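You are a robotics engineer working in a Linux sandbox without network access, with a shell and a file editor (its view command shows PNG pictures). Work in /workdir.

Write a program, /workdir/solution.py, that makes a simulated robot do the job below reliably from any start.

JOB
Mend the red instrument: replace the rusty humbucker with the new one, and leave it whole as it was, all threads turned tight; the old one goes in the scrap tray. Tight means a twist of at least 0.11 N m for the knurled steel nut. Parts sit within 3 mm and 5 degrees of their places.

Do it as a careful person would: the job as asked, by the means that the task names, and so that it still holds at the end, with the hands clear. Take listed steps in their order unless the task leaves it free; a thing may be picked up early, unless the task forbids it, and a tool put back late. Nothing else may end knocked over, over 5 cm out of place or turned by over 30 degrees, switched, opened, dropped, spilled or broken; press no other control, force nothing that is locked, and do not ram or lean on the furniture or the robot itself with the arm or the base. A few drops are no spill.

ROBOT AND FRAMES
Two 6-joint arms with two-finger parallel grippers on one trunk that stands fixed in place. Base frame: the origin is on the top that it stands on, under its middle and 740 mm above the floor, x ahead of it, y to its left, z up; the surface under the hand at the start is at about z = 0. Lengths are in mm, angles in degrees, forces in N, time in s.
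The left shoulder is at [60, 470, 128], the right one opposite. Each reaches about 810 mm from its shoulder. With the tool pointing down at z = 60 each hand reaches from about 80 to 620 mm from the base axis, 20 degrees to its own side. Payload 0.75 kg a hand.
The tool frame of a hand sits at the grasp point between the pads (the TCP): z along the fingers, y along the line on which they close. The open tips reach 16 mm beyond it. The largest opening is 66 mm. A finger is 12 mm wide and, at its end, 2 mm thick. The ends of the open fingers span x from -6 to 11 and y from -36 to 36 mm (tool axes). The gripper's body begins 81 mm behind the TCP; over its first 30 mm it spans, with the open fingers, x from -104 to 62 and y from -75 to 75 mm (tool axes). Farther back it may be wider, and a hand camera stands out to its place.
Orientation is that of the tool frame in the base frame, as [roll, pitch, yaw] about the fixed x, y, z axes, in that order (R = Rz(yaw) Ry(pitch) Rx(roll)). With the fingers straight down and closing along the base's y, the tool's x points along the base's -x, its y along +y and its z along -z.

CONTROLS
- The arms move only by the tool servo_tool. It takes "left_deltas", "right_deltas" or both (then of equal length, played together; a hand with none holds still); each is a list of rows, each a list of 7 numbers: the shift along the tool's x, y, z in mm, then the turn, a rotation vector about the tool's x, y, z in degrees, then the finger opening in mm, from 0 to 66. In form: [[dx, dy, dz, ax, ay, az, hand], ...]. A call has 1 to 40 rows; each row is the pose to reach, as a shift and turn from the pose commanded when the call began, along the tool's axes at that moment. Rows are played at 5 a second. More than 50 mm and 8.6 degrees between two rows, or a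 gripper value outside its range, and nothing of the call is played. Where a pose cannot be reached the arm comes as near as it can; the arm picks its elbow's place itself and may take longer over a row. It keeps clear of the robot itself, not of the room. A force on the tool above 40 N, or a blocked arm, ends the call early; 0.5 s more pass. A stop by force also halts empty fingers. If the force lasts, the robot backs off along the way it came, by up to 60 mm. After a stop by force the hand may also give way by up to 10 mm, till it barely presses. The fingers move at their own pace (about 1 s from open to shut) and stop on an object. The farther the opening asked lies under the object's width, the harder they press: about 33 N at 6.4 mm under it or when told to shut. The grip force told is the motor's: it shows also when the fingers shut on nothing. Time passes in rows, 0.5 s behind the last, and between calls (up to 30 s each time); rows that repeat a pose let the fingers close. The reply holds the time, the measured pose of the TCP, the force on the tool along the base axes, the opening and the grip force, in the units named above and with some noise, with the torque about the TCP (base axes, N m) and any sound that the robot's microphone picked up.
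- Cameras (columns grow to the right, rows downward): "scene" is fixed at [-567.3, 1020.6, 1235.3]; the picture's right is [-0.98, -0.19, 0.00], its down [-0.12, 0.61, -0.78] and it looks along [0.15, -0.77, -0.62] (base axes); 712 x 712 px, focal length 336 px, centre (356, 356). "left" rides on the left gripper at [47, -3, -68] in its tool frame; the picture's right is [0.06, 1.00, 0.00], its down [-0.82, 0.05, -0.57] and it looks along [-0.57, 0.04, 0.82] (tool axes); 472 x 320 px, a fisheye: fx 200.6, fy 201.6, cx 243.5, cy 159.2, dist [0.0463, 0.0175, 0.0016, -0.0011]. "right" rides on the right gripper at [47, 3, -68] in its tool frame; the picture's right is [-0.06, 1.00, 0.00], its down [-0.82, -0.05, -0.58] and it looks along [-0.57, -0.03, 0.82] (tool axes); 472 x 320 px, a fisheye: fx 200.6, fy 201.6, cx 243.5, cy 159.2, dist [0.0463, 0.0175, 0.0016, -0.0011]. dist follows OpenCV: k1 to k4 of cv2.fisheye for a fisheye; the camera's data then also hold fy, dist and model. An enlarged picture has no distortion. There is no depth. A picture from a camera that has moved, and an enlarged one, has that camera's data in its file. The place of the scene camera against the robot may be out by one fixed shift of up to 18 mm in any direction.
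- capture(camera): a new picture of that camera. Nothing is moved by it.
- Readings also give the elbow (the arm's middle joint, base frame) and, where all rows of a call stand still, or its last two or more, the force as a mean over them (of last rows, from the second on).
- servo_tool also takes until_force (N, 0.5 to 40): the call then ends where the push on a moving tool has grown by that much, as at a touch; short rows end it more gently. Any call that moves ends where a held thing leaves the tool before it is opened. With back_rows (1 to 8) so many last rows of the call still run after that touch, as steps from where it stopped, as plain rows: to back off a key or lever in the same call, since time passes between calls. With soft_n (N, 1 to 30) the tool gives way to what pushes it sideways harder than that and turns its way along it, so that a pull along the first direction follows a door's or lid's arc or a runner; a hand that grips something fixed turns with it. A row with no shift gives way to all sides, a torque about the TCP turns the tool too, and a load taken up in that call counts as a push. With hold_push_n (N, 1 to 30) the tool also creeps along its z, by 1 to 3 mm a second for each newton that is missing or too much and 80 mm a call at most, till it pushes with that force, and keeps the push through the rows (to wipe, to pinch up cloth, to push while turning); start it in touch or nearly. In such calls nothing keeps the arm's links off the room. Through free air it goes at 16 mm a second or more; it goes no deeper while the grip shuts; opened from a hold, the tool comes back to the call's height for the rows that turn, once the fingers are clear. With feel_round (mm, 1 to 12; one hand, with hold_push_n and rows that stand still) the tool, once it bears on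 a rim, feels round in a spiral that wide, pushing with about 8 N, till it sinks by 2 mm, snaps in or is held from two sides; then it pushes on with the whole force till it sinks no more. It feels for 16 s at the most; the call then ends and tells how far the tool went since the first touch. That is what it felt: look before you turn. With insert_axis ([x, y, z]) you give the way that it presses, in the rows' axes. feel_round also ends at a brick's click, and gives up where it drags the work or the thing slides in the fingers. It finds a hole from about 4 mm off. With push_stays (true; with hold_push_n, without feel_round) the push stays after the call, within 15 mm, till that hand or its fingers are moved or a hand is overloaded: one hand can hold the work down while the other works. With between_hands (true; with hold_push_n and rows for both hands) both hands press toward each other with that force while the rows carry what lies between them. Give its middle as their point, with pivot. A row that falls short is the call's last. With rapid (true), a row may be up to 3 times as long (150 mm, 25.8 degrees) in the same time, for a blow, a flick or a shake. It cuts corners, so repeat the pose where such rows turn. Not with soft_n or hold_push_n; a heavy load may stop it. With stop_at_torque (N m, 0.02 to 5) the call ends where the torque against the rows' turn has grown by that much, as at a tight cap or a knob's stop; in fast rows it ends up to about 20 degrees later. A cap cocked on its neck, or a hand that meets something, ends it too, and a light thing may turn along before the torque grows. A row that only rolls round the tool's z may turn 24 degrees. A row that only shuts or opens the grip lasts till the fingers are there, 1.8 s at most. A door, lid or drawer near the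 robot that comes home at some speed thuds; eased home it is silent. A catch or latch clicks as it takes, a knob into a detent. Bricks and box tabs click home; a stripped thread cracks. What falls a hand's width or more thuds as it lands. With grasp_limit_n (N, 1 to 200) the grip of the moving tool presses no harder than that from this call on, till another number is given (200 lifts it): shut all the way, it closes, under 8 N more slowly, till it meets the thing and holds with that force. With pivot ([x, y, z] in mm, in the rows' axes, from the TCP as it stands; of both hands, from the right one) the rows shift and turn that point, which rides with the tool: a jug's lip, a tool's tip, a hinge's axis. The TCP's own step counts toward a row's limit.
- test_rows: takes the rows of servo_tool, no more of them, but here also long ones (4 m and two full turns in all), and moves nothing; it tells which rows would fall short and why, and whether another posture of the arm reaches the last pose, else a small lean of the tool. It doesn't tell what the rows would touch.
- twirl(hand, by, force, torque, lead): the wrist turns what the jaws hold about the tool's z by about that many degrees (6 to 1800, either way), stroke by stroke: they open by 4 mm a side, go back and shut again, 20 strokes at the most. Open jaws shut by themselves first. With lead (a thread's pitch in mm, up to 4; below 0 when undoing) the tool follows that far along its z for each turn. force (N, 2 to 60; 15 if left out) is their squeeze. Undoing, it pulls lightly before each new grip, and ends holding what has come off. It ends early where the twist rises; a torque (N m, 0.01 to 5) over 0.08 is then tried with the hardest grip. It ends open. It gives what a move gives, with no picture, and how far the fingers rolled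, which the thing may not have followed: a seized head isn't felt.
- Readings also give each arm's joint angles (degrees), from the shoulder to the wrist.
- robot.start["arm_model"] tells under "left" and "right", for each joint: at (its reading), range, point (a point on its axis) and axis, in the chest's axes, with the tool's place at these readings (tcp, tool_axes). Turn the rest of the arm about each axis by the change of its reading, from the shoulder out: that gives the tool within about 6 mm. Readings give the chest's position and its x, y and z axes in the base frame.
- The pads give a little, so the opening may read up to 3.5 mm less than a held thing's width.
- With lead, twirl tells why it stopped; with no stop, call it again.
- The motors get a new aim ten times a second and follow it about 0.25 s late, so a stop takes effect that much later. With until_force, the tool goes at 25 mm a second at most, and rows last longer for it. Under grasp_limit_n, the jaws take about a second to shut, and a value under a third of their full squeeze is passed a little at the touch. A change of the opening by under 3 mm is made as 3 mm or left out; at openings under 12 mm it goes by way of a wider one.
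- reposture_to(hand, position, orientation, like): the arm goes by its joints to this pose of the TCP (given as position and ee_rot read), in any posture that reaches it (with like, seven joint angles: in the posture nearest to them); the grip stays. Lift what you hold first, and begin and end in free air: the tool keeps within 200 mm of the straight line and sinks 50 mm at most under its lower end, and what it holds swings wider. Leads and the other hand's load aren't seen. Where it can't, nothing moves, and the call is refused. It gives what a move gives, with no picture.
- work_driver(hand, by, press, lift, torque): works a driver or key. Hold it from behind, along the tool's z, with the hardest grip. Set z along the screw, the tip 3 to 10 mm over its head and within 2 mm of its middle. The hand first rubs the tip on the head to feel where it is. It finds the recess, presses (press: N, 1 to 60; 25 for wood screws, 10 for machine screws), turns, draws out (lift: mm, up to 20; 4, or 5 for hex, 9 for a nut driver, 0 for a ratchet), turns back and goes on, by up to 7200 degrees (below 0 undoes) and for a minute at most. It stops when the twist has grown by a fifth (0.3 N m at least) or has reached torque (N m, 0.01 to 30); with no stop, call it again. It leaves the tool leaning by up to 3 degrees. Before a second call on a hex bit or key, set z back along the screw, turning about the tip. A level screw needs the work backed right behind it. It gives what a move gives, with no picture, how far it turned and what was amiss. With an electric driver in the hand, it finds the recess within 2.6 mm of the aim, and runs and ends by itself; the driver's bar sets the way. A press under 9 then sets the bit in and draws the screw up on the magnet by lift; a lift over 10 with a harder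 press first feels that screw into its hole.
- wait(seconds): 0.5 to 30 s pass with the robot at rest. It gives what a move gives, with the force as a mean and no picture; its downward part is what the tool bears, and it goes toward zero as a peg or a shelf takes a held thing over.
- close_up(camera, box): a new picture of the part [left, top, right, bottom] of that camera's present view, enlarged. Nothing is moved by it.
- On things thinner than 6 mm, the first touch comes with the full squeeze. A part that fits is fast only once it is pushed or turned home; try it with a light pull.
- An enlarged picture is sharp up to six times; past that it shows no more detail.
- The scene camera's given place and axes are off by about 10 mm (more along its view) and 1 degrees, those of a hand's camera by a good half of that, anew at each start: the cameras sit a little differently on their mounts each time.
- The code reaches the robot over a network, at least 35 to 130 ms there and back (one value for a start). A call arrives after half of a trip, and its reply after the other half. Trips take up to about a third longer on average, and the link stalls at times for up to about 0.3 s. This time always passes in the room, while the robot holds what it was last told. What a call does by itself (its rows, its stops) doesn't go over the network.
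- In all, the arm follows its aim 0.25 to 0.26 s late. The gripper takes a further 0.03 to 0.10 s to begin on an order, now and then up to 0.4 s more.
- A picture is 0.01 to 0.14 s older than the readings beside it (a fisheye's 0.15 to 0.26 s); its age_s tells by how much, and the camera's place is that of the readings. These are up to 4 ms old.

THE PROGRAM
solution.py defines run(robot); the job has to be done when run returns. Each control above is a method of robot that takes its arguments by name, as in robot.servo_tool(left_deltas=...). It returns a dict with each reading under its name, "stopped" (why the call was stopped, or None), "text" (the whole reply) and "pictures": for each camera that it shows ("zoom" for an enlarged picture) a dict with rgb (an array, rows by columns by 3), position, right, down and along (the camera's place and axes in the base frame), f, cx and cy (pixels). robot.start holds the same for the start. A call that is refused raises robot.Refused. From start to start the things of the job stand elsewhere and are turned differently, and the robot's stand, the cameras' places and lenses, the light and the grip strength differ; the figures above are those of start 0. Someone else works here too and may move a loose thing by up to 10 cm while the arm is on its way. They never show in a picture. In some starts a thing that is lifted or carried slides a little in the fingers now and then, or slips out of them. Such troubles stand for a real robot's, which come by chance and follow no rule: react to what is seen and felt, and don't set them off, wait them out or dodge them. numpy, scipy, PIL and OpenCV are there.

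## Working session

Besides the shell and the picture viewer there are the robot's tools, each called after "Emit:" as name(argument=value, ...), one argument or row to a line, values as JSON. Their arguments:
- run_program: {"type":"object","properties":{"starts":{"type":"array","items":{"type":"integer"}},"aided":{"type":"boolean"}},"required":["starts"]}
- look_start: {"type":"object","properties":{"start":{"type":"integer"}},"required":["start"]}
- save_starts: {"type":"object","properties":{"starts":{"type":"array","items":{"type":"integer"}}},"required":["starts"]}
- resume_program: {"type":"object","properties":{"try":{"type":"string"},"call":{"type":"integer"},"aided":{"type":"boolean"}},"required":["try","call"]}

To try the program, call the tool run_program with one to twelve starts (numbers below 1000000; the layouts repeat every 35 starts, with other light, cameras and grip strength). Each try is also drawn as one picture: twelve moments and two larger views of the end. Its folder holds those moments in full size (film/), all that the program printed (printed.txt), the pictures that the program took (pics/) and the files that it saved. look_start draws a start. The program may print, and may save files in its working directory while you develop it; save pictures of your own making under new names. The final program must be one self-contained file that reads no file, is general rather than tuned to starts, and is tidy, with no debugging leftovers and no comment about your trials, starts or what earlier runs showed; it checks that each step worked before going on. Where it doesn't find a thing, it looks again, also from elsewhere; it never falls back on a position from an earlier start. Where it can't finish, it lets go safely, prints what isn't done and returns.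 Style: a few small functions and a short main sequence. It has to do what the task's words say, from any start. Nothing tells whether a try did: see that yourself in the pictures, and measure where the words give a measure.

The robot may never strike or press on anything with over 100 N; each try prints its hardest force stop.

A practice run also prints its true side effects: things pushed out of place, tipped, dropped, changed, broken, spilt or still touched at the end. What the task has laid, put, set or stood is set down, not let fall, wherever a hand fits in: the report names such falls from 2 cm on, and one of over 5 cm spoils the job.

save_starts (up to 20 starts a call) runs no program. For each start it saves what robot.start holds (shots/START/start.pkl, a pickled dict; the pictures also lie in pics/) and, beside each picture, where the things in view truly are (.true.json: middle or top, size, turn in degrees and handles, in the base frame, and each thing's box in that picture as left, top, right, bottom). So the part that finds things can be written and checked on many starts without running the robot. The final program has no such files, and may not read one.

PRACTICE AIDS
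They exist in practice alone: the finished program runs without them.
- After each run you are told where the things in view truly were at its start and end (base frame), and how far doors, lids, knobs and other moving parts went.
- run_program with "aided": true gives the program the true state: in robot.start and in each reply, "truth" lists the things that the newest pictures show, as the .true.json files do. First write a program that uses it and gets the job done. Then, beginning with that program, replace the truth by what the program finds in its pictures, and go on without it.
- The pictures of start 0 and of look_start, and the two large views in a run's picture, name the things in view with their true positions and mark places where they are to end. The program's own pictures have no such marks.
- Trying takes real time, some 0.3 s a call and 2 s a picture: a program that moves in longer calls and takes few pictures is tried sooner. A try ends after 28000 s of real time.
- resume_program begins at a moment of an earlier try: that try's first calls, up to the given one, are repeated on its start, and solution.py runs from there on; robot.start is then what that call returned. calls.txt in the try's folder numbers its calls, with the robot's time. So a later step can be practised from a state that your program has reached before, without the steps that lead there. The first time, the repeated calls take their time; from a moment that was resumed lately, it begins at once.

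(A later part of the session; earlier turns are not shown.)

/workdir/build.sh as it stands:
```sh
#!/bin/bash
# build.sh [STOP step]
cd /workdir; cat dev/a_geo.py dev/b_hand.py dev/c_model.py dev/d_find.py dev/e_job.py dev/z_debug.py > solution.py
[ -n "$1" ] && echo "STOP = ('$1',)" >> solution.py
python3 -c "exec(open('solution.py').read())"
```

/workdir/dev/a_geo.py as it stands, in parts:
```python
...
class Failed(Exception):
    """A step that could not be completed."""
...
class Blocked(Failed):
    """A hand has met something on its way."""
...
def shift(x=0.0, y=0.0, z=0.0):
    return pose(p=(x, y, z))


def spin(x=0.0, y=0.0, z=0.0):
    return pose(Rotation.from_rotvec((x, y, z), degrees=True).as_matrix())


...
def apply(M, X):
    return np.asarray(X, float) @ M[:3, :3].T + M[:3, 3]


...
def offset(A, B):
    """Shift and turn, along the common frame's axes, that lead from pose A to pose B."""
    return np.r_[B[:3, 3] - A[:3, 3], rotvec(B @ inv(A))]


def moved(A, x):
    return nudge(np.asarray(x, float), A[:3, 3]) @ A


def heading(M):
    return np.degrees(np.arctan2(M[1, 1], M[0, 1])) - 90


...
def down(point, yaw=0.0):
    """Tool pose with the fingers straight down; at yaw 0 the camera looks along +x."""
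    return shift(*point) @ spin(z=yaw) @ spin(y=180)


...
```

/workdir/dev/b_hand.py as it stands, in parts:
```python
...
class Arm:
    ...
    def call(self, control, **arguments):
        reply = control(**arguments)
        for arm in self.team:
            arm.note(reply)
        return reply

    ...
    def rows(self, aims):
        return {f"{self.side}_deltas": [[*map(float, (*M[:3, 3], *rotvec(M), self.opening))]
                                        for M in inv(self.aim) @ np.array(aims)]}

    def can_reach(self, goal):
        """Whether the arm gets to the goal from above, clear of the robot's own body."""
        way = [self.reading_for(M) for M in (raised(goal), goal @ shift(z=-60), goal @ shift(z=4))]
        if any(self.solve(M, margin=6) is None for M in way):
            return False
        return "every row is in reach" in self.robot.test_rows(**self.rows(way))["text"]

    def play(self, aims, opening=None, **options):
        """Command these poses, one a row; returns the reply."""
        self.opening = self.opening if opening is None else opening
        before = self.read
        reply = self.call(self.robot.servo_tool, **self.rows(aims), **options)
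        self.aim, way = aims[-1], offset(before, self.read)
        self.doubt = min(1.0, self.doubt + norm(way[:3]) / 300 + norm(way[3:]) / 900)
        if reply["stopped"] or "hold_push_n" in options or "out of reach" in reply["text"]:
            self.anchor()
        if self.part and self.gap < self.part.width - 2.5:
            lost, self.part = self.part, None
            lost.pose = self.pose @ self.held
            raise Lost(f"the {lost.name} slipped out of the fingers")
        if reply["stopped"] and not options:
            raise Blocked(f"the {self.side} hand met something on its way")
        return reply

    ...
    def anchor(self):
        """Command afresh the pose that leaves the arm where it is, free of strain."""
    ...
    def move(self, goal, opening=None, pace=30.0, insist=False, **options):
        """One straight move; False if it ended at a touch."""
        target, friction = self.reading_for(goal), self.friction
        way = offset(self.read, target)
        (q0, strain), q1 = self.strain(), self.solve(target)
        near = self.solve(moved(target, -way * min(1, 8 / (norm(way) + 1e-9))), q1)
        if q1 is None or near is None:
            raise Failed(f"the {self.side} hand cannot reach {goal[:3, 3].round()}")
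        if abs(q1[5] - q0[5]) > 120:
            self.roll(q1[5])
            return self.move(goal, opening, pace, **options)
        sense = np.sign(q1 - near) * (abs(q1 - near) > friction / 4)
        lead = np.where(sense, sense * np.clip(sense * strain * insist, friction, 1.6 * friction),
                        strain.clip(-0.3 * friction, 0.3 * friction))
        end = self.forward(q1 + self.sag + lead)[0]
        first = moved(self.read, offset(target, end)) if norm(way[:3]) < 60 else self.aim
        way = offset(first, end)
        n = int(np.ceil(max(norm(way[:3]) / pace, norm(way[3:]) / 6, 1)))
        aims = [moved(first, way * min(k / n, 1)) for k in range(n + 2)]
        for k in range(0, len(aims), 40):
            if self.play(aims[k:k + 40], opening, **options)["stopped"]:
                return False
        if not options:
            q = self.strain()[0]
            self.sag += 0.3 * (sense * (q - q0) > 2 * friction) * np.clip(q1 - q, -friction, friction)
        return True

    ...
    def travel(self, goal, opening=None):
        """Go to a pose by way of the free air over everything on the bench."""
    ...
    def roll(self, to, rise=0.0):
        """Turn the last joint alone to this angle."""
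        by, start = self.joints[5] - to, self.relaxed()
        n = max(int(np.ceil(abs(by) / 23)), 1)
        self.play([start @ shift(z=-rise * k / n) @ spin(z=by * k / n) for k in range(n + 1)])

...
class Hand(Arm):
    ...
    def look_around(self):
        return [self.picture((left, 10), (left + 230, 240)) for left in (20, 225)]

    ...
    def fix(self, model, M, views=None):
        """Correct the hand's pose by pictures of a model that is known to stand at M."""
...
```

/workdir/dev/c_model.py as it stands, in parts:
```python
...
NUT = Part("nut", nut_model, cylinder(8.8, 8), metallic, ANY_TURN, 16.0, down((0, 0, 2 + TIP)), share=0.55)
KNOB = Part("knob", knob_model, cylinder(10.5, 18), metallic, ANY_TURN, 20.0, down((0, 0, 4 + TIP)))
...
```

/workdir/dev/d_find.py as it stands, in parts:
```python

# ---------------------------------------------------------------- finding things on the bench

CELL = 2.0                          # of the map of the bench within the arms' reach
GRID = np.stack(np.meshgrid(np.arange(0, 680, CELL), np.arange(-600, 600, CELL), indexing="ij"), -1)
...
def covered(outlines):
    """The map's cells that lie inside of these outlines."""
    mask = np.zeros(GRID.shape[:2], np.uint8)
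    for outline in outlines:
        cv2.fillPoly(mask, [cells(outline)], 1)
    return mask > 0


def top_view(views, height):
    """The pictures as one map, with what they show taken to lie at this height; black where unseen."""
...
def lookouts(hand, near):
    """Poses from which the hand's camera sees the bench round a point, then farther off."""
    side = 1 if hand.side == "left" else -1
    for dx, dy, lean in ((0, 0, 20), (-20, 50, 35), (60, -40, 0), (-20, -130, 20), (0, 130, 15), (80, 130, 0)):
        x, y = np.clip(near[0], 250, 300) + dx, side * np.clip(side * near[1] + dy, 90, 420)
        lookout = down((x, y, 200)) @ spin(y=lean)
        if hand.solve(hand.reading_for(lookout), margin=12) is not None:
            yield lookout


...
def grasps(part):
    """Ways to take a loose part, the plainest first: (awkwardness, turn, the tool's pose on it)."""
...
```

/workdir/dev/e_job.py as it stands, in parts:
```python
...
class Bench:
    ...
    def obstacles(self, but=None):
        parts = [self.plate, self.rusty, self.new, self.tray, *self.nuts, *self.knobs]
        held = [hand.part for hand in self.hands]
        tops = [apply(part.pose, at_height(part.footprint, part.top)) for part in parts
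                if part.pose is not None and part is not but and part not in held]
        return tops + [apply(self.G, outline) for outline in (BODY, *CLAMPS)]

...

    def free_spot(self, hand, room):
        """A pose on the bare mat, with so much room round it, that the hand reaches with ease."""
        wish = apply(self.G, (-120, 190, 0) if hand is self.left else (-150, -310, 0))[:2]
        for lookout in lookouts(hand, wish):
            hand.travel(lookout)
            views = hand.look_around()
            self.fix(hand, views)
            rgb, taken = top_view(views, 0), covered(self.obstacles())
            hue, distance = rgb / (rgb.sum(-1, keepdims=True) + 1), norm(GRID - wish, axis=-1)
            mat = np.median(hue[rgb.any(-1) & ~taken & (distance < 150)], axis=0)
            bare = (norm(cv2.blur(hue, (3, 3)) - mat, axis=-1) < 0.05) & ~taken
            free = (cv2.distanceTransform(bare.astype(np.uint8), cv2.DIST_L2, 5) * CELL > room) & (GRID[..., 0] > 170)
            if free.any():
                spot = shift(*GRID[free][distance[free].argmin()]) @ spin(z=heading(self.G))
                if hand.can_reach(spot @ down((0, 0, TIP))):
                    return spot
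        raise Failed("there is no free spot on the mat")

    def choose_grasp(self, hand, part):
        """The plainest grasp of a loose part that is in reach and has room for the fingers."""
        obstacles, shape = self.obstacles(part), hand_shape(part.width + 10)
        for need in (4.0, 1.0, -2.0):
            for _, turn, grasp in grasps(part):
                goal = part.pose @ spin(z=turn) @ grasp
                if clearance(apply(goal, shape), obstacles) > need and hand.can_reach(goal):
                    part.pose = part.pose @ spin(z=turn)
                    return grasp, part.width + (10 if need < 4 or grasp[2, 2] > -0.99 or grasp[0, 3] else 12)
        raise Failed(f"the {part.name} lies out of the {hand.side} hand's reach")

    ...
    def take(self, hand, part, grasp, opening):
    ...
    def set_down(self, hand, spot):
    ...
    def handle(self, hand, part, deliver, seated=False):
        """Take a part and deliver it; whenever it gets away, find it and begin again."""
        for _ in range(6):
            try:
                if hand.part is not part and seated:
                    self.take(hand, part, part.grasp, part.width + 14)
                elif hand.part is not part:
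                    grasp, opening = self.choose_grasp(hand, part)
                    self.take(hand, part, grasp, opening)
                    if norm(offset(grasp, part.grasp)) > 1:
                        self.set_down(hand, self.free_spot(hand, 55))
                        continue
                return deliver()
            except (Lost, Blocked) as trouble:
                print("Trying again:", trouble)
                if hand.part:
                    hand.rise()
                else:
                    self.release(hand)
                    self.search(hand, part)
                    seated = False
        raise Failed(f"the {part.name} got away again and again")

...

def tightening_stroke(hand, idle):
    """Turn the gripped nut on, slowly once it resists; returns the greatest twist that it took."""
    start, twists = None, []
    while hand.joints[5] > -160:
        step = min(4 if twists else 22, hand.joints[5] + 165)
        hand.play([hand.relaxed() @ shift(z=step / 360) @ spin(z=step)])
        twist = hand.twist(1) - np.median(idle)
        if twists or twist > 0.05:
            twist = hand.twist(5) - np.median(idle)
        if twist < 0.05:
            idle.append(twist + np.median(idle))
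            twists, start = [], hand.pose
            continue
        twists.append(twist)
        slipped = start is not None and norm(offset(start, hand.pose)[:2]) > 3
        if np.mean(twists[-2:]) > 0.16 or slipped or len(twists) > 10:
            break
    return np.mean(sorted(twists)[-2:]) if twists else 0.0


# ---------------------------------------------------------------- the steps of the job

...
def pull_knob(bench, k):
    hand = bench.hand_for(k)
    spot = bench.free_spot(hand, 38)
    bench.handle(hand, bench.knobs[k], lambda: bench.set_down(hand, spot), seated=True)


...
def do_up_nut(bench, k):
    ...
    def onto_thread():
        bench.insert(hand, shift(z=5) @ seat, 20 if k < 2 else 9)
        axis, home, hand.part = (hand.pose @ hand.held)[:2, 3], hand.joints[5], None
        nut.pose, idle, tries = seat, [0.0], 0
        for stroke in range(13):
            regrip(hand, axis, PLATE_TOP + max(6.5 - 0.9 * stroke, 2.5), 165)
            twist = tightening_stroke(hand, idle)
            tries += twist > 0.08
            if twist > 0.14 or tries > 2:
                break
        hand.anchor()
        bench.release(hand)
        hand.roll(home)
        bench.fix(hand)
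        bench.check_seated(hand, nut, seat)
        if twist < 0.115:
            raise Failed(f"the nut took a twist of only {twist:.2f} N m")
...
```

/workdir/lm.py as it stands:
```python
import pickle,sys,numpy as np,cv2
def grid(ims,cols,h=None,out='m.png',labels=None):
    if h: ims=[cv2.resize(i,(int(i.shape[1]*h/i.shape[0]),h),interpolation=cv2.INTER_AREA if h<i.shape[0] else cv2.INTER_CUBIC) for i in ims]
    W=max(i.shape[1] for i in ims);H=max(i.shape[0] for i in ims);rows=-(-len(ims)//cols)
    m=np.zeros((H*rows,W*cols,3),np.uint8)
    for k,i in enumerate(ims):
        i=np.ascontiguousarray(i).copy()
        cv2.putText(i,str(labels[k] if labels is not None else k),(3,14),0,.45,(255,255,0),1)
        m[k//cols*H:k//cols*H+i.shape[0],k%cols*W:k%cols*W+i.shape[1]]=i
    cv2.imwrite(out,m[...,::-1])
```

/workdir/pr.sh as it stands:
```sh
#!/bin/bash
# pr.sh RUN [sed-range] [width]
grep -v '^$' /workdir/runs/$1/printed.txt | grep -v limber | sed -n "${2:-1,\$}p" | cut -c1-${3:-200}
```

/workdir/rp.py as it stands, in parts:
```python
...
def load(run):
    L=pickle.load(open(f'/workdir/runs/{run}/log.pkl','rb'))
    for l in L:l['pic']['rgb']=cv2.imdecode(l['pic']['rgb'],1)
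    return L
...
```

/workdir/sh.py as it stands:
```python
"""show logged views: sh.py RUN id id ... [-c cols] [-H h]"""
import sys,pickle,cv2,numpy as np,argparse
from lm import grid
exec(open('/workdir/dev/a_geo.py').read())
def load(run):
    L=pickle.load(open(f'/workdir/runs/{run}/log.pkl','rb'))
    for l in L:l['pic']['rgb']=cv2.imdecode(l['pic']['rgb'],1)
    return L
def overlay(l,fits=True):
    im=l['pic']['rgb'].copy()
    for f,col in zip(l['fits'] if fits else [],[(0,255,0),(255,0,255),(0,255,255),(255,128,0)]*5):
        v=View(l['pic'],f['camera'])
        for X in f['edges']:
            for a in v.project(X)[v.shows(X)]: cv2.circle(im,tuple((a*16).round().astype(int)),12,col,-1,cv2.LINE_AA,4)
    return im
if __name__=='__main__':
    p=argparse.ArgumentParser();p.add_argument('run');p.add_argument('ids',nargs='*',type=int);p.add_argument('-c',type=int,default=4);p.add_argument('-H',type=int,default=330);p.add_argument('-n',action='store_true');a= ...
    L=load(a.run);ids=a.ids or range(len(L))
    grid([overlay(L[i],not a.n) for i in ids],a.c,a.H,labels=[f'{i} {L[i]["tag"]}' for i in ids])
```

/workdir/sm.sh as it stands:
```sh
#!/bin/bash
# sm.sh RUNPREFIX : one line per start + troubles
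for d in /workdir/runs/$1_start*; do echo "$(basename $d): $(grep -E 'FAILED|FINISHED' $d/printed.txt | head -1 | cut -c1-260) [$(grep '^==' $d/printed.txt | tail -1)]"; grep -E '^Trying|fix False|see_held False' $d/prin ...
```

```bash
cd /workdir; rm -f m.png; python3 sh.py 042_start0 4 5 41 42 24 25 -H 260 -c 6; ./pr.sh 042_start3 '/== new/,/FAILED/' 170 | tail -32
```

```text
== new call 427
 > choose_grasp [ 247.5 -278.5    1.7   -6.7] [-28.14   0.    -0.55   0.   -15.     0.  ] 47.4
  r rise [ 364.3 -362.7  136. ] miss [-0.3  0.8 -1.7] [0.  0.3 0.3] gap 48.3 c429 
  r travel [ 204.7 -274.4  135.5] miss [ 0.  -1.6 -2.2] [-0.2  0.1  0.2] gap 48.3 c430 
  r travel [ 204.7 -274.4   93. ] miss [ 0.9  0.2 -0.6] [-0.1 -0.2  0. ] gap 48.3 c431 
   fit new_model #[80] share 0.82 d [ 4.74 -1.45 -0.25] [-1.41 -0.79  0.69]
  r travel [ 219.4 -276.    51.2] miss [ 0.  -0.   1.7] [ 0.2 -0.1 -0. ] gap 48.3 c433 
   fit new_model #[81] share 0.82 d [-0.77  0.79 -0.22] [0.12 0.31 0.41]
  r feel [ 223.4 -276.2   34.1] miss [0.6 0.5 0.8] [0.2 0.  0.2] gap 48.3 c435 
  r grip at [ 222.6 -277.    33.2] j6 83.4 F [0.1, -0.9, -1.0] Tz 0.04 gap 37.4 c436 
  r take [ 222.6 -277.    63.2] miss [ 0.5  0.2 -0.7] [-0.  -0.2  0.3] gap 37.4 c437 
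   fit new_model #[82] share 0.78 d [-0.97 -0.2   0.43] [0.07 0.22 0.61]
 > see_held True [-19.11   0.59   4.11  -0.48  15.2   -0.89]
  r rise [ 221.9 -276.8  135.5] miss [ 1.   0.7 -0.2] [-0.  -0.  -0.2] gap 37.4 c439 
  r travel [ 250.  -325.2  200. ] miss [-1.  -0.4  1.8] [-0.   0.1  0.3] gap 37.4 c440 
  r travel [ 250.  -325.2  200. ] miss [-0.6 -0.2  0.5] [0.2 0.  0. ] gap 37.4 c441 
   fit open_model #[83, 84] share 0.00 d [-0.  0.  0.] [ 0.  0. -0.]
   fit open_model #[83, 84] share 0.00 d [-0.  0.  0.] [ 0.  0. -0.]
 > fix False [-0.49 -1.08  0.75  1.3   2.02 -3.14]
 > free_spot [172.  -42.    0.   -0.5]
  r travel [143.7 -41.7 135.4] miss [-26.5  78.7 -16.6] [ 0.3 -9.9 -0.2] gap 37.4 c446 right hand out of reach, approached as far as the arm can: row 10 (row 10: the arm 
  r travel [143.7 -41.7  61.3] miss [-26.5  78.1 -89.9] [ 0.3 -9.8 -0.2] gap 37.4 c448 right hand out of reach, approached as far as the arm can: row 2 (row 2: the arm wo
FAILED CRASH new Traceback (most recent call last):
```

View /workdir/m.png

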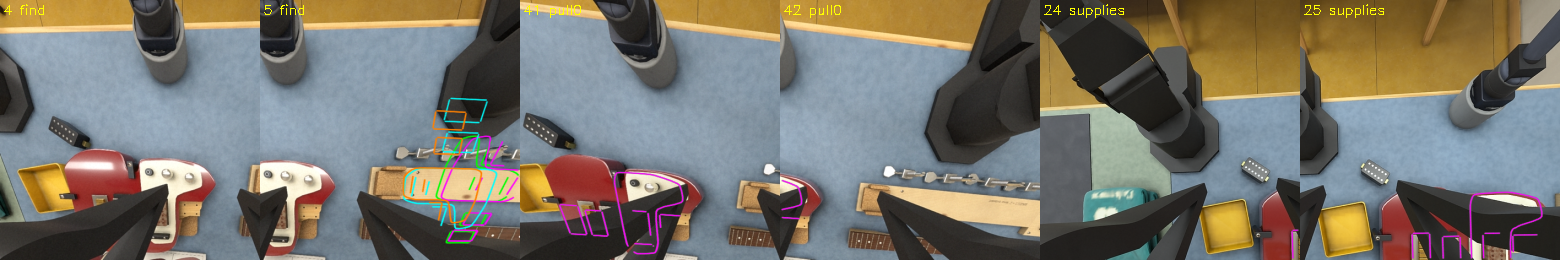

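```bash
cd /workdir && grep -A40 CRASH runs/042_start3/printed.txt | grep -v '^$' | grep -v '\^' | cut -c1-200 | tail -22; grep 'out of reach' runs/042_start3/calls.txt | head -2 | cut -c1-600;  python3 - <<'E'
import pickle
M=pickle.load(open('/workdir/runs/042_start3/moves.pkl','rb'))
print(M[-1]['text']);print(M[-2]['text'])
E
./pr.sh 042_start0 '/== lift/,/== nut1/' 150 | grep -E '==| > |fit|Trying|heard' | grep -v tune | head -90
```

```text
  File "solution.py", line 961, in set_down
    if hand.feel(shift(z=-20) @ goal, 6):
  File "solution.py", line 487, in feel
    if self.move(goal, pace=4, until_force=force):
  File "solution.py", line 1289, in move
    out = _move(self, goal, *a, **k); m = offset(self.pose, goal)
  File "solution.py", line 476, in move
    if self.play(aims[k:k + 40], opening, **options)["stopped"]:
  File "solution.py", line 1301, in rows
    out = _rows(self, *a, **k); TEXT[0] = extra(out)[:150]
  File "solution.py", line 412, in play
    reply = self.call(self.robot.servo_tool, **self.rows(aims), **options)
  File "solution.py", line 363, in call
    reply = control(**arguments)
  File "solution.py", line 1337, in g
    LAST[0] = f(**k)
    return self._answer()
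Refused: row 1 steps farther than a row can; nothing moved
. . . . . 
right hand out of reach, approached as far as the arm can: row 3 (row 3: the arm would meet the robot's body; short by 6.0 mm and 0.0 degrees)
right hand out of reach, approached as far as the arm can: row 2 (row 2: the arm would meet the robot's body; short by 11.0 mm and 1.0 degrees)
== lift call 390
   fit closed_model #[85, 86] share 0.96 d [-4.96  6.61 -5.04] [ 2.09  2.49 -0.59]
 > fix True [ 5.25 -5.47  5.85 -2.77  1.77 -2.57]
   fit plate_model #[87] share 0.94 d [-0.25 -0.02  0.02] [ 0.11 -0.09  0.09]
   fit closed_model #[88, 89] share 0.88 d [-0.7  -0.43  0.32] [ 0.1  -0.26 -0.25]
   fit closed_model #[88, 89] share 0.88 d [-0.7  -0.45  0.29] [ 0.08 -0.26 -0.25]
 > fix True [ 5.95 -5.02  5.55 -2.86  2.02 -2.32]
   fit plate_model #[90] share 0.96 d [0.28 0.08 0.07] [-0.01  0.09 -0.05]
== scrap call 418
   fit open_model #[91, 92] share 0.86 d [-2.18  2.55  1.19] [-0.16 -0.14  0.84]
   fit open_model #[91, 92] share 0.86 d [-2.13  2.53  1.17] [-0.16 -0.11  0.84]
 > fix True [  4.62 -14.53  -3.72  -3.     0.1   -2.03]
   fit rusty_model #[93] share 0.96 d [-0.03 -0.42  0.17] [ 0.04  0.79 -0.02]
   fit open_model #[94, 95] share 0.75 d [0.31 1.37 1.39] [ 0.28  0.05 -0.17]
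   fit open_model #[94, 95] share 0.75 d [0.32 1.36 1.41] [ 0.29  0.07 -0.17]
 > fix True [  4.32 -15.91  -5.11  -3.28   0.05  -1.87]
   fit rusty_model #[96] share 0.96 d [-0.15 -0.97 -1.46] [-0.06  0.08 -0.01]
   fit rusty_model #[97] share 0.96 d [-0.07 -0.64  0.5 ] [-0.11 -0.65 -0.12]
 > see_held True [-0.81 -0.15  1.3   0.26 -0.87  0.15]
   fit tray_model #[98] share 0.98 d [13.25 -4.92 -2.05] [-0.54 -0.18 -0.52]
   fit rusty_model #[99] share 0.98 d [ 1.07 -0.19  0.91] [-0.2  -1.11  0.12]
== new call 457
 > choose_grasp [ 162.7 -268.6    0.8   53.3] [0. 0. 0. 0. 0. 0.] 49.4
   fit new_model #[100] share 1.00 d [ 2.44 -5.3  -2.73] [-0.74  0.79 -0.69]
   fit new_model #[101] share 1.00 d [ 1.63  1.07 -0.39] [-0.03 -0.53 -0.28]
   fit new_model #[102] share 0.97 d [ 1.04 -0.29 -0.35] [-0.1  -0.32 -0.15]
 > see_held True [-0.33 -0.16 -0.76  0.24 -0.4  -0.1 ]
   fit open_model #[103, 104] share 0.94 d [ 0.2  -1.51 -1.41] [-0.21  0.43  0.  ]
 > fix True [  4.1  -14.4   -3.69  -3.06  -0.38  -1.88]
   fit new_model #[105] share 0.95 d [ 0.17  0.03 -0.1 ] [ 0.11 -0.11  0.06]
 > see_held True [-0.51 -0.11 -0.66  0.13 -0.52 -0.16]
   fit open_model #[106, 107] share 0.91 d [ 0.2  -0.59  0.78] [ 0.24 -0.17 -0.06]
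 > fix True [  3.9  -13.82  -4.48  -3.3   -0.22  -1.82]
   fit new_model #[108] share 0.94 d [-0.16  0.14  0.18] [0.36 0.2  0.16]
 > see_held True [-0.32  0.08 -0.85 -0.23 -0.3  -0.33]
   fit open_model #[109, 110] share 0.88 d [-0.26  0.18 -0.02] [0.05 0.11 0.02]
 > fix True [  4.16 -14.    -4.45  -3.35  -0.33  -1.84]
   fit new_model #[111] share 0.93 d [ 0.07 -0.02 -0.05] [-0.05 -0.11 -0.03]
 > see_held True [-0.4   0.05 -0.79 -0.18 -0.41 -0.3 ]
   fit new_model #[112] share 0.96 d [0.38 0.1  0.48] [ 0.26  0.1  -0.01]
 > see_held True [-0.17  0.15 -1.11 -0.36 -0.3  -0.27]
   fit open_model #[113, 114] share 0.76 d [ 0.06  0.3  -0.63] [-0.38  0.16  0.02]
   fit open_model #[113, 114] share 0.76 d [ 0.06  0.31 -0.64] [-0.38  0.16  0.02]
 > fix True [  4.1  -14.31  -3.82  -2.97  -0.48  -1.87]
   fit new_model #[115] share 0.98 d [ 0.43  0.2  -0.01] [ 0.09 -0.56 -0.1 ]
 > check_seated new humbucker [ 0.5   0.21 -0.01  0.09 -0.56 -0.1 ]
== refit call 502
   fit open_model #[116, 117] share 0.92 d [ 0.58 -1.77 -0.71] [-0.43  0.04 -0.32]
 > fix True [  3.51 -12.55  -3.1   -2.54  -0.52  -1.55]
   fit plate_model #[118] share 0.99 d [-1.28 -0.72  0.89] [-0.13  0.06 -0.17]
 > see_held True [-0.24 -1.85  0.06  0.01 -0.06  0.56]
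   fit plate_model #[119] share 0.99 d [ 0.75 -0.54  0.51] [-0.01  0.02  0.35]
 > see_held True [-0.82 -0.98 -0.19 -0.15 -0.07  0.25]
   fit plate_model #[120] share 0.99 d [-0.24  0.04 -0.41] [-0.    0.03 -0.03]
 > see_held True [-0.59 -1.27  0.17 -0.11 -0.08  0.27]
   fit plate_model #[121] share 0.92 d [0.87 0.25 0.85] [0.54 0.46 0.17]
 > see_held True [-0.08 -0.77 -0.63  0.21  0.46 -0.12]
   fit plate_model #[122] share 0.94 d [ 0.59 -0.77  0.79] [ 0.16  0.19 -0.08]
 > check_seated scratch plate [ 0.39 -0.67  0.64  0.16  0.19 -0.08]
== nut0 call 533
 > choose_grasp [211.8 202.7   2.7  -1.4] [0. 0. 0. 0. 0. 0.] 28.0
   fit nut_model #[123] share 0.91 d [ 8.41 -3.74  2.79] [-1.32 -1.95  0.  ]
   fit nut_model #[124] share 0.80 d [-3.07  0.22 -0.05] [-0.81  0.1  -0.  ]
   fit nut_model #[125] share 0.94 d [-1.57  0.6  -0.24] [ 0.    0.33 -0.  ]
 > see_held True [-0.11  0.13 -0.19 -0.11 -0.08  0.31]
   fit closed_model #[126, 127] share 0.98 d [ 6.9  -4.61  5.2 ] [-1.68 -1.45  0.07]
 > fix True [-1.08 -0.25  0.67 -1.21  3.5  -2.32]
   fit nut_model #[128] share 0.94 d [-0.06  0.04  0.15] [ 0.   -0.03 -0.  ]
 > see_held True [-0.06  0.16 -0.34 -0.11 -0.11  0.31]
   fit closed_model #[129, 130] share 0.99 d [-0.5  -0.25  0.26] [-0.09  0.12 -0.21]
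 > fix True [-0.58  0.01  0.41 -1.13  3.38 -2.11]
   fit nut_model #[131] share 0.98 d [-0.04  0.01  0.04] [0.09 0.08 0.  ]
 > see_held True [-0.02  0.17 -0.39 -0.19 -0.04  0.31]
   fit closed_model #[132, 133] share 1.00 d [-0.01 -0.26  0.36] [-0.13  0.01 -0.08]
 > fix True [-0.58  0.27  0.05 -1.    3.37 -2.03]
   fit nut_model #[134] share 0.95 d [ 0.  0. -0.] [ 0.07 -0.01  0.  ]
 > see_held True [-0.02  0.18 -0.38 -0.26 -0.04  0.31]
   fit nut_model #[135] share 0.77 d [ 0.13 -0.03  0.32] [-0.17 -0.54 -0.  ]
 > see_held True [-0.05  0.16 -0.41 -0.19 -0.61  0.25]
 > tightening_stroke 0.000 idle 0.020
 > tightening_stroke 0.000 idle 0.020
 > tightening_stroke 0.000 idle 0.030
 > tightening_stroke 0.000 idle 0.030
 > tightening_stroke 0.000 idle 0.030
 > tightening_stroke 0.000 idle 0.030
 > tightening_stroke 0.155 idle 0.030
   fit closed_model #[136, 137] share 0.97 d [ 0.14  0.23 -0.21] [0.14 0.06 0.71]
 > fix True [-0.72  0.05  0.26 -1.12  3.32 -2.75]
   fit nut_model #[138] share 0.75 d [-0.66  0.7   0.37] [0.04 0.77 0.  ]
 > check_seated nut [-0.72  0.7   0.37  0.04  0.77  0.  ]
```

```bash
cd /workdir && python3 - <<'E'
def sub(p,*pairs):
    s=open(p).read()
    for a,b in pairs:
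        if isinstance(a,tuple):
            i=s.index(a[0]);j=s.index(a[1],i);s=s[:i]+b+s[j:]
        else:
            assert a in s,a
            s=s.replace(a,b)
    open(p,'w').write(s)
open('ed.py','w').write('''def sub(p,*pairs):
    p='/workdir/dev/'+p+'.py';s=open(p).read()
    for a,b in pairs:
        if isinstance(a,tuple):
            i=s.index(a[0]);j=s.index(a[1],i);s=s[:i]+b+s[j:]
        else:
            assert a in s,a
            s=s.replace(a,b)
    open(p,'w').write(s)
''')
sub('dev/b_hand.py',
(("        before = self.read\n        reply = self.call(self.robot.servo_tool","        if self.part and self.gap"),
'''        before, way = self.read, offset(self.aim, aims[0])
        n = int(max(norm(way[:3]) / 40, norm(way[3:]) / 7)) + 1
        lead_in = [moved(self.aim, way * k / n) for k in range(1, n)]
        reply = self.call(self.robot.servo_tool, **self.rows(lead_in + aims), **options)
        self.aim, way = aims[-1], offset(before, self.read)
        self.doubt = min(1.0, self.doubt + norm(way[:3]) / 300 + norm(way[3:]) / 900)
        short = "out of reach" in reply["text"] and norm(offset(self.read, self.aim))
        if reply["stopped"] or short or "hold_push_n" in options:
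            self.anchor()
'''),
('''        if reply["stopped"] and not options:''','''        if short > 15:
            raise Blocked(f"the {self.side} hand fell short of its goal")
        if reply["stopped"] and not options:'''),
("range(0, len(aims), 40)","range(0, len(aims), 34)"),("aims[k:k + 40]","aims[k:k + 34]"),
)
sub('dev/d_find.py',
(("    for dx, dy, lean in","        if hand.solve"),
'''    for dx, dy, lean in ((0, 0, 15), (0, 50, -10), (70, -40, 25), (0, -130, 0), (0, 130, 0), (90, 130, 25)):
        x, y = np.clip(near[0], 250, 310) + dx, side * np.clip(side * near[1] + dy, 80, 420)
        lookout = down((x, y, 200)) @ spin(y=-lean)
'''))
sub('dev/e_job.py',
(("    def free_spot","    def choose_grasp"),
'''    def free_spot(self, hand, room, *grasps):
        """A pose on the bare mat, with so much room round it, where the hand can use these grasps."""
        wish = apply(self.G, (-120, 190, 0) if hand is self.left else (-140, -330, 0))[:2]
        for lookout in lookouts(hand, wish):
            hand.travel(lookout)
            views = hand.look_around()
            self.fix(hand, views)
            rgb, taken = top_view(views, 0), covered(self.obstacles())
            hue, distance = rgb / (rgb.sum(-1, keepdims=True) + 1), norm(GRID - wish, axis=-1)
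            mat = np.median(hue[rgb.any(-1) & ~taken & (distance < 150)], axis=0)
            bare = (norm(cv2.blur(hue, (3, 3)) - mat, axis=-1) < 0.05) & ~taken
            free = cv2.distanceTransform(bare.astype(np.uint8), cv2.DIST_L2, 5) * CELL > room
            free &= (GRID[..., 0] > 170) & (distance < 200)
            while free.any():
                spot = shift(*GRID[free][distance[free].argmin()]) @ spin(z=heading(self.G))
                if all(hand.can_reach(spot @ grasp) for grasp in grasps):
                    return spot
                free &= norm(GRID - spot[:2, 3], axis=-1) > 25
        raise Failed("there is no free spot on the mat")

'''),
('''                    self.take(hand, part, grasp, opening)
                    if norm(offset(grasp, part.grasp)) > 1:
                        self.set_down(hand, self.free_spot(hand, 55))
                        continue
''','''                    if norm(offset(grasp, part.grasp)) > 1:
                        spot = self.free_spot(hand, part.width + 16, grasp, part.grasp)
                        self.take(hand, part, grasp, opening)
                        self.set_down(hand, spot)
                        continue
                    self.take(hand, part, grasp, opening)
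'''),
("spot = bench.free_spot(hand, 38)\n    bench.handle(hand, bench.knobs","spot = bench.free_spot(hand, 38, KNOB.grasp)\n    bench.handle(hand, bench.knobs"),
("bench.free_spot(hand, 38)","bench.free_spot(hand, 38, NUT.grasp)"),
(("def tightening_stroke","# ------"),
'''def tightening_stroke(hand, idle):
    """Turn the gripped nut on, slowly once it resists; returns the greatest twist that it took."""
    start, twists = hand.pose, []
    while hand.joints[5] > -160:
        step = min(4 if twists else 22, hand.joints[5] + 165)
        hand.roll(hand.joints[5] - step, rise=-step / 360)
        twist = hand.twist(1) - np.median(idle)
        if twists or twist > 0.05:
            twist = hand.twist(6) - np.median(idle)
        if max(twists + [twist]) < 0.09 and twist < 0.05:
            idle.append(twist + np.median(idle))
            start, twists = hand.pose, []
            continue
        twists.append(twist)
        slipped = norm(offset(start, hand.pose)[:2]) > 3 or twist < max(twists) - 0.06
        if twist > 0.165 or sum(twists[-2:]) > 2 * 0.14 or slipped or len(twists) > 12:
            break
    return max(twists, default=0.0)


'''),
('''            twist = tightening_stroke(hand, idle)
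''','''            if stroke < 5:
                hand.roll(-165, rise=-0.9)
                continue
            twist = tightening_stroke(hand, idle)
'''),
("nut.pose, idle, tries = seat, [0.0], 0","nut.pose, idle, tries = seat, [0.02] * 3, 0"),
)
E
./build.sh
```

```text
(no output)
```

Emit:
run_program(
  starts=[0,1,3,8,27,31],
  aided=true,
)

```text
start 0: the program ran to its end; ended at 1380 s after 1055 calls; force stops 0; side effects: none; picture: runs/043_start0/film.png
truly, at the start (base frame, mm): new humbucker middle [169.0, -265.0, 14.0], turned 145.0 degrees; scratch plate middle [349.0, 17.0, 58.0], turned -90.0 degrees; knurled steel nut middle [277.0, 65.0, 56.0], turned -90.0 degrees; dome knob middle [277.0, 65.0, 71.0], turned -90.0 degrees; rusty humbucker middle [366.0, -13.0, 50.0], turned -90.0 degrees; scrap tray top [319.0, -349.0, 4.0], turned -81.0 degrees; bass neck middle [415.0, 566.0, 13.0], turned -90.0 degrees; scrap tray middle [319.0, -349.0, 15.0], turned -81.0 degrees; bass tuner middle [204.0, 440.0, 28.0], turned -88.0 degrees; bass tuner middle [201.0, 555.0, 28.0], turned -94.0 degrees; bass tuner middle [202.0, 325.0, 28.0], turned -92.0 degrees; folded teal t-shirt middle [324.0, -648.0, 31.0], turned -89.0 degrees; folded teal t-shirt middle [327.0, -644.0, 10.0], turned -91.0 degrees; bass tuner middle [204.0, 670.0, 28.0], turned -87.0 degrees; leaflet middle [606.0, 757.0, 133.0], turned -90.0 degrees; leaflet middle [616.0, -102.0, 133.0], turned -93.0 degrees
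truly, at the end (base frame, mm): new humbucker middle [366.0, -13.0, 50.0], turned 90.0 degrees; scratch plate middle [349.0, 16.0, 58.0], turned -90.0 degrees; knurled steel nut middle [277.0, 65.0, 56.0], turned -107.0 degrees; knurled steel nut middle [270.0, 15.0, 56.0], turned -95.0 degrees; knurled steel nut middle [266.0, -33.0, 56.0], turned -107.0 degrees; dome knob middle [196.0, 252.0, 9.0], turned -114.0 degrees; dome knob middle [209.0, 151.0, 9.0], turned -88.0 degrees; rusty humbucker middle [313.0, -352.0, 18.0], turned -171.0 degrees; scrap tray top [319.0, -349.0, 4.0], turned -81.0 degrees; bass tuner middle [202.0, 325.0, 28.0], turned -92.0 degrees; scrap tray middle [319.0, -349.0, 15.0], turned -81.0 degrees; bass tuner middle [204.0, 440.0, 28.0], turned -88.0 degrees; bass neck middle [415.0, 566.0, 13.0], turned -90.0 degrees; bass tuner middle [201.0, 555.0, 28.0], turned -94.0 degrees; leaflet middle [616.0, -102.0, 133.0], turned -93.0 degrees; folded teal t-shirt middle [324.0, -648.0, 31.0], turned -89.0 degrees

start 1: the program ran to its end; ended at 826 s after 619 calls; force stops 0; side effects: scratch plate is still touched; picture: runs/043_start1/film.png
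truly, at the start (base frame, mm): new humbucker middle [253.0, -275.0, 14.0], turned 87.0 degrees; scratch plate middle [349.0, 17.0, 58.0], turned -90.0 degrees; knurled steel nut middle [277.0, 65.0, 56.0], turned -90.0 degrees; knurled steel nut middle [270.0, 15.0, 56.0], turned -90.0 degrees; knurled steel nut middle [266.0, -33.0, 56.0], turned -90.0 degrees; dome knob middle [277.0, 65.0, 71.0], turned -90.0 degrees; dome knob middle [270.0, 15.0, 71.0], turned -90.0 degrees; rusty humbucker middle [366.0, -13.0, 50.0], turned -90.0 degrees; leaflet middle [623.0, -112.0, 133.0], turned -92.0 degrees; scrap tray middle [519.0, -424.0, 15.0], turned -85.0 degrees; bass tuner middle [202.0, 325.0, 28.0], turned -92.0 degrees
truly, at the end (base frame, mm): new humbucker middle [366.0, -13.0, 50.0], turned 90.0 degrees; scratch plate middle [350.0, 17.0, 87.0], turned -90.0 degrees; knurled steel nut middle [204.0, 207.0, 4.0], turned -70.0 degrees; knurled steel nut middle [209.0, 100.0, 4.0], turned -71.0 degrees; dome knob middle [246.0, 179.0, 9.0], turned -90.0 degrees; dome knob middle [207.0, 151.0, 9.0], turned -90.0 degrees; rusty humbucker middle [507.0, -429.0, 18.0], turned -176.0 degrees; leaflet middle [623.0, -112.0, 133.0], turned -92.0 degrees; bass tuner middle [202.0, 325.0, 28.0], turned -92.0 degrees; scrap tray middle [519.0, -424.0, 15.0], turned -85.0 degrees

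start 3: the program ran to its end; ended at 1027 s after 839 calls; force stops 0; side effects: none; picture: runs/043_start3/film.png
truly, at the start (base frame, mm): new humbucker middle [237.0, -276.0, 14.0], turned 84.0 degrees; scratch plate middle [349.0, 17.0, 58.0], turned -90.0 degrees; knurled steel nut middle [277.0, 65.0, 56.0], turned -90.0 degrees; knurled steel nut middle [270.0, 15.0, 56.0], turned -90.0 degrees; knurled steel nut middle [266.0, -33.0, 56.0], turned -90.0 degrees; dome knob middle [277.0, 65.0, 71.0], turned -90.0 degrees; dome knob middle [270.0, 15.0, 71.0], turned -90.0 degrees; rusty humbucker middle [366.0, -13.0, 50.0], turned -90.0 degrees; scrap tray top [375.0, -360.0, 4.0], turned -89.0 degrees; scrap tray middle [375.0, -360.0, 15.0], turned -89.0 degrees; leaflet middle [620.0, -174.0, 133.0], turned -87.0 degrees; bass tuner middle [202.0, 325.0, 28.0], turned -92.0 degrees
truly, at the end (base frame, mm): new humbucker middle [366.0, -13.0, 50.0], turned 90.0 degrees; scratch plate middle [350.0, 16.0, 58.0], turned -90.0 degrees; knurled steel nut middle [277.0, 65.0, 56.0], turned -62.0 degrees; knurled steel nut middle [202.0, 223.0, 4.0], turned -51.0 degrees; dome knob middle [248.0, 177.0, 9.0], turned -89.0 degrees; dome knob middle [201.0, 172.0, 9.0], turned -89.0 degrees; rusty humbucker middle [364.0, -362.0, 18.0], turned 180.0 degrees; scrap tray top [375.0, -360.0, 4.0], turned -89.0 degrees; scrap tray middle [375.0, -360.0, 15.0], turned -89.0 degrees; leaflet middle [620.0, -174.0, 133.0], turned -87.0 degrees; bass tuner middle [202.0, 325.0, 28.0], turned -92.0 degrees; folded teal t-shirt middle [324.0, -648.0, 31.0], turned -89.0 degrees; folded teal t-shirt middle [327.0, -644.0, 10.0], turned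 -91.0 degrees

start 8: the program ran to its end; ended at 99 s after 122 calls; force stops 0; side effects: none; picture: runs/043_start8/film.png
truly, at the start (base frame, mm): new humbucker middle [78.0, -312.0, 14.0], turned -51.0 degrees; scratch plate middle [349.0, 17.0, 58.0], turned -90.0 degrees; knurled steel nut middle [277.0, 65.0, 56.0], turned -90.0 degrees; knurled steel nut middle [270.0, 15.0, 56.0], turned -90.0 degrees; knurled steel nut middle [266.0, -33.0, 56.0], turned -90.0 degrees; dome knob middle [277.0, 65.0, 71.0], turned -90.0 degrees; dome knob middle [270.0, 15.0, 71.0], turned -90.0 degrees; rusty humbucker middle [366.0, -13.0, 50.0], turned -90.0 degrees; scrap tray top [362.0, -381.0, 4.0], turned -111.0 degrees; scrap tray middle [362.0, -381.0, 15.0], turned -111.0 degrees; folded teal t-shirt middle [324.0, -648.0, 31.0], turned -89.0 degrees; folded teal t-shirt middle [327.0, -644.0, 10.0], turned -91.0 degrees; bass tuner middle [202.0, 325.0, 28.0], turned -92.0 degrees; leaflet middle [622.0, -113.0, 133.0], turned -89.0 degrees
truly, at the end (base frame, mm): new humbucker middle [78.0, -312.0, 14.0], turned -51.0 degrees; scratch plate middle [349.0, 17.0, 58.0], turned -90.0 degrees; knurled steel nut middle [266.0, -33.0, 56.0], turned -90.0 degrees; dome knob middle [277.0, 65.0, 71.0], turned -90.0 degrees; dome knob middle [270.0, 15.0, 71.0], turned -90.0 degrees; rusty humbucker middle [366.0, -13.0, 50.0], turned -90.0 degrees; scrap tray top [362.0, -381.0, 4.0], turned -111.0 degrees; scrap tray middle [362.0, -381.0, 15.0], turned -111.0 degrees; bass tuner middle [202.0, 325.0, 28.0], turned -92.0 degrees; bass tuner middle [204.0, 440.0, 28.0], turned -88.0 degrees; folded teal t-shirt middle [324.0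, -648.0, 31.0], turned -89.0 degrees; folded teal t-shirt middle [327.0, -644.0, 10.0], turned -91.0 degrees; bass neck middle [415.0, 566.0, 13.0], turned -90.0 degrees; bass tuner middle [201.0, 555.0, 28.0], turned -94.0 degrees; leaflet middle [622.0, -113.0, 133.0], turned -89.0 degrees

start 27: the program ran to its end; ended at 582 s after 447 calls; force stops 0; side effects: scratch plate is still touched; picture: runs/043_start27/film.png
truly, at the start (base frame, mm): new humbucker middle [191.0, 10.0, 14.0], turned -4.0 degrees; scratch plate middle [349.0, 17.0, 58.0], turned -90.0 degrees; knurled steel nut middle [277.0, 65.0, 56.0], turned -90.0 degrees; knurled steel nut middle [270.0, 15.0, 56.0], turned -90.0 degrees; knurled steel nut middle [266.0, -33.0, 56.0], turned -90.0 degrees; dome knob middle [277.0, 65.0, 71.0], turned -90.0 degrees; dome knob middle [270.0, 15.0, 71.0], turned -90.0 degrees; rusty humbucker middle [366.0, -13.0, 50.0], turned -90.0 degrees; scrap tray top [204.0, -309.0, 4.0], turned 125.0 degrees; scrap tray middle [204.0, -309.0, 15.0], turned 125.0 degrees; bass tuner middle [202.0, 325.0, 28.0], turned -92.0 degrees; leaflet middle [605.0, -102.0, 133.0], turned -87.0 degrees
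truly, at the end (base frame, mm): new humbucker middle [191.0, 10.0, 14.0], turned -4.0 degrees; scratch plate middle [310.0, 227.0, 117.0], turned -90.0 degrees; knurled steel nut middle [181.0, 143.0, 4.0], turned -70.0 degrees; dome knob middle [245.0, 178.0, 9.0], turned -90.0 degrees; dome knob middle [230.0, 130.0, 9.0], turned -90.0 degrees; rusty humbucker middle [366.0, -14.0, 56.0], turned -90.0 degrees; scrap tray top [204.0, -309.0, 4.0], turned 125.0 degrees; leaflet middle [605.0, -102.0, 133.0], turned -87.0 degrees; bass tuner middle [202.0, 325.0, 28.0], turned -92.0 degrees; scrap tray middle [204.0, -309.0, 15.0], turned 125.0 degrees; bass tuner middle [204.0, 440.0, 28.0], turned -88.0 degrees; bass neck middle [415.0, 566.0, 13.0], turned -90.0 degrees; bass tuner middle [201.0, 555.0, 28.0], turned -94.0 degrees

start 31: the program ran to its end; ended at 176 s after 192 calls; force stops 0; side effects: none; picture: runs/043_start31/film.png
truly, at the start (base frame, mm): new humbucker middle [137.0, -188.0, 14.0], turned 26.0 degrees; scratch plate middle [349.0, -33.0, 58.0], turned -90.0 degrees; knurled steel nut middle [266.0, -83.0, 56.0], turned -90.0 degrees; rusty humbucker middle [366.0, -63.0, 50.0], turned -90.0 degrees; scrap tray top [287.0, -438.0, 4.0], turned 53.0 degrees; bass neck middle [415.0, 516.0, 13.0], turned -90.0 degrees; scrap tray middle [287.0, -438.0, 15.0], turned 53.0 degrees; bass tuner middle [201.0, 505.0, 28.0], turned -94.0 degrees; bass tuner middle [204.0, 390.0, 28.0], turned -88.0 degrees; folded teal t-shirt middle [324.0, -698.0, 31.0], turned -89.0 degrees; bass tuner middle [204.0, 620.0, 28.0], turned -87.0 degrees; leaflet middle [605.0, 707.0, 133.0], turned -90.0 degrees; folded teal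 t-shirt middle [327.0, -694.0, 10.0], turned -91.0 degrees; bass tuner middle [202.0, 275.0, 28.0], turned -92.0 degrees; leaflet middle [608.0, -117.0, 133.0], turned -85.0 degrees
truly, at the end (base frame, mm): new humbucker middle [137.0, -188.0, 14.0], turned 26.0 degrees; scratch plate middle [349.0, -33.0, 58.0], turned -90.0 degrees; knurled steel nut middle [277.0, 15.0, 56.0], turned -90.0 degrees; knurled steel nut middle [270.0, -35.0, 56.0], turned -90.0 degrees; knurled steel nut middle [266.0, -83.0, 56.0], turned -90.0 degrees; dome knob middle [244.0, 131.0, 9.0], turned -91.0 degrees; dome knob middle [269.0, -32.0, 79.0], turned -94.0 degrees; rusty humbucker middle [366.0, -63.0, 50.0], turned -90.0 degrees; scrap tray top [287.0, -438.0, 4.0], turned 53.0 degrees; scrap tray middle [287.0, -438.0, 15.0], turned 53.0 degrees; bass tuner middle [202.0, 275.0, 28.0], turned -92.0 degrees; leaflet middle [608.0, -117.0, 133.0], turned -85.0 degrees; bass tuner middle [204.0, 390.0, 28.0], turned -88.0 degrees; bass neck middle [415.0, 516.0, 13.0], turned -90.0 degrees
```

```bash
cd /workdir; ./sm.sh 043
```

```text
043_start0: FAILED knob0 the knob is nowhere to be seen || 5.41 times; it has an f, cx and cy of its own ['run', 'push_knob_on', 'handle', 'g', 'search'] [== knob0 call 988]
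      1 Trying again: the knob is not where it was
043_start1: FAILED refit the scratch plate does not go into its place || 1.95 times; it has an f, cx and cy of its own ['run', 'refit_plate', 'handle', 'onto_posts', 'insert'] [== refit call 523]
043_start27: FAILED scrap the rusty humbucker is nowhere to be seen || 2.37 times; it has an f, cx and cy of its own ['run', 'scrap_rusty', 'handle', 'g', 'search'] [== scrap call 365]
      1 Trying again: the rusty humbucker slipped out of the fingers
043_start3: FAILED nut0 the nut is nowhere to be seen || 1.44 times; it has an f, cx and cy of its own ['run', 'do_up_nut', 'handle', 'g', 'search'] [== nut0 call 552]
      1 Trying again: the nut does not sit in its place
      1 Trying again: the nut is not where it was
043_start31: FAILED pull1 the knob is nowhere to be seen || 5.13 times; it has an f, cx and cy of its own ['run', 'pull_knob', 'handle', 'g', 'search'] [== pull1 call 106]
      1 Trying again: the knob slipped out of the fingers
043_start8: FAILED supplies the new humbucker is nowhere to be seen || 2.89 times; it has an f, cx and cy of its own ['run', 'find_supplies', 'g', 'search'] [== supplies call 41]
```

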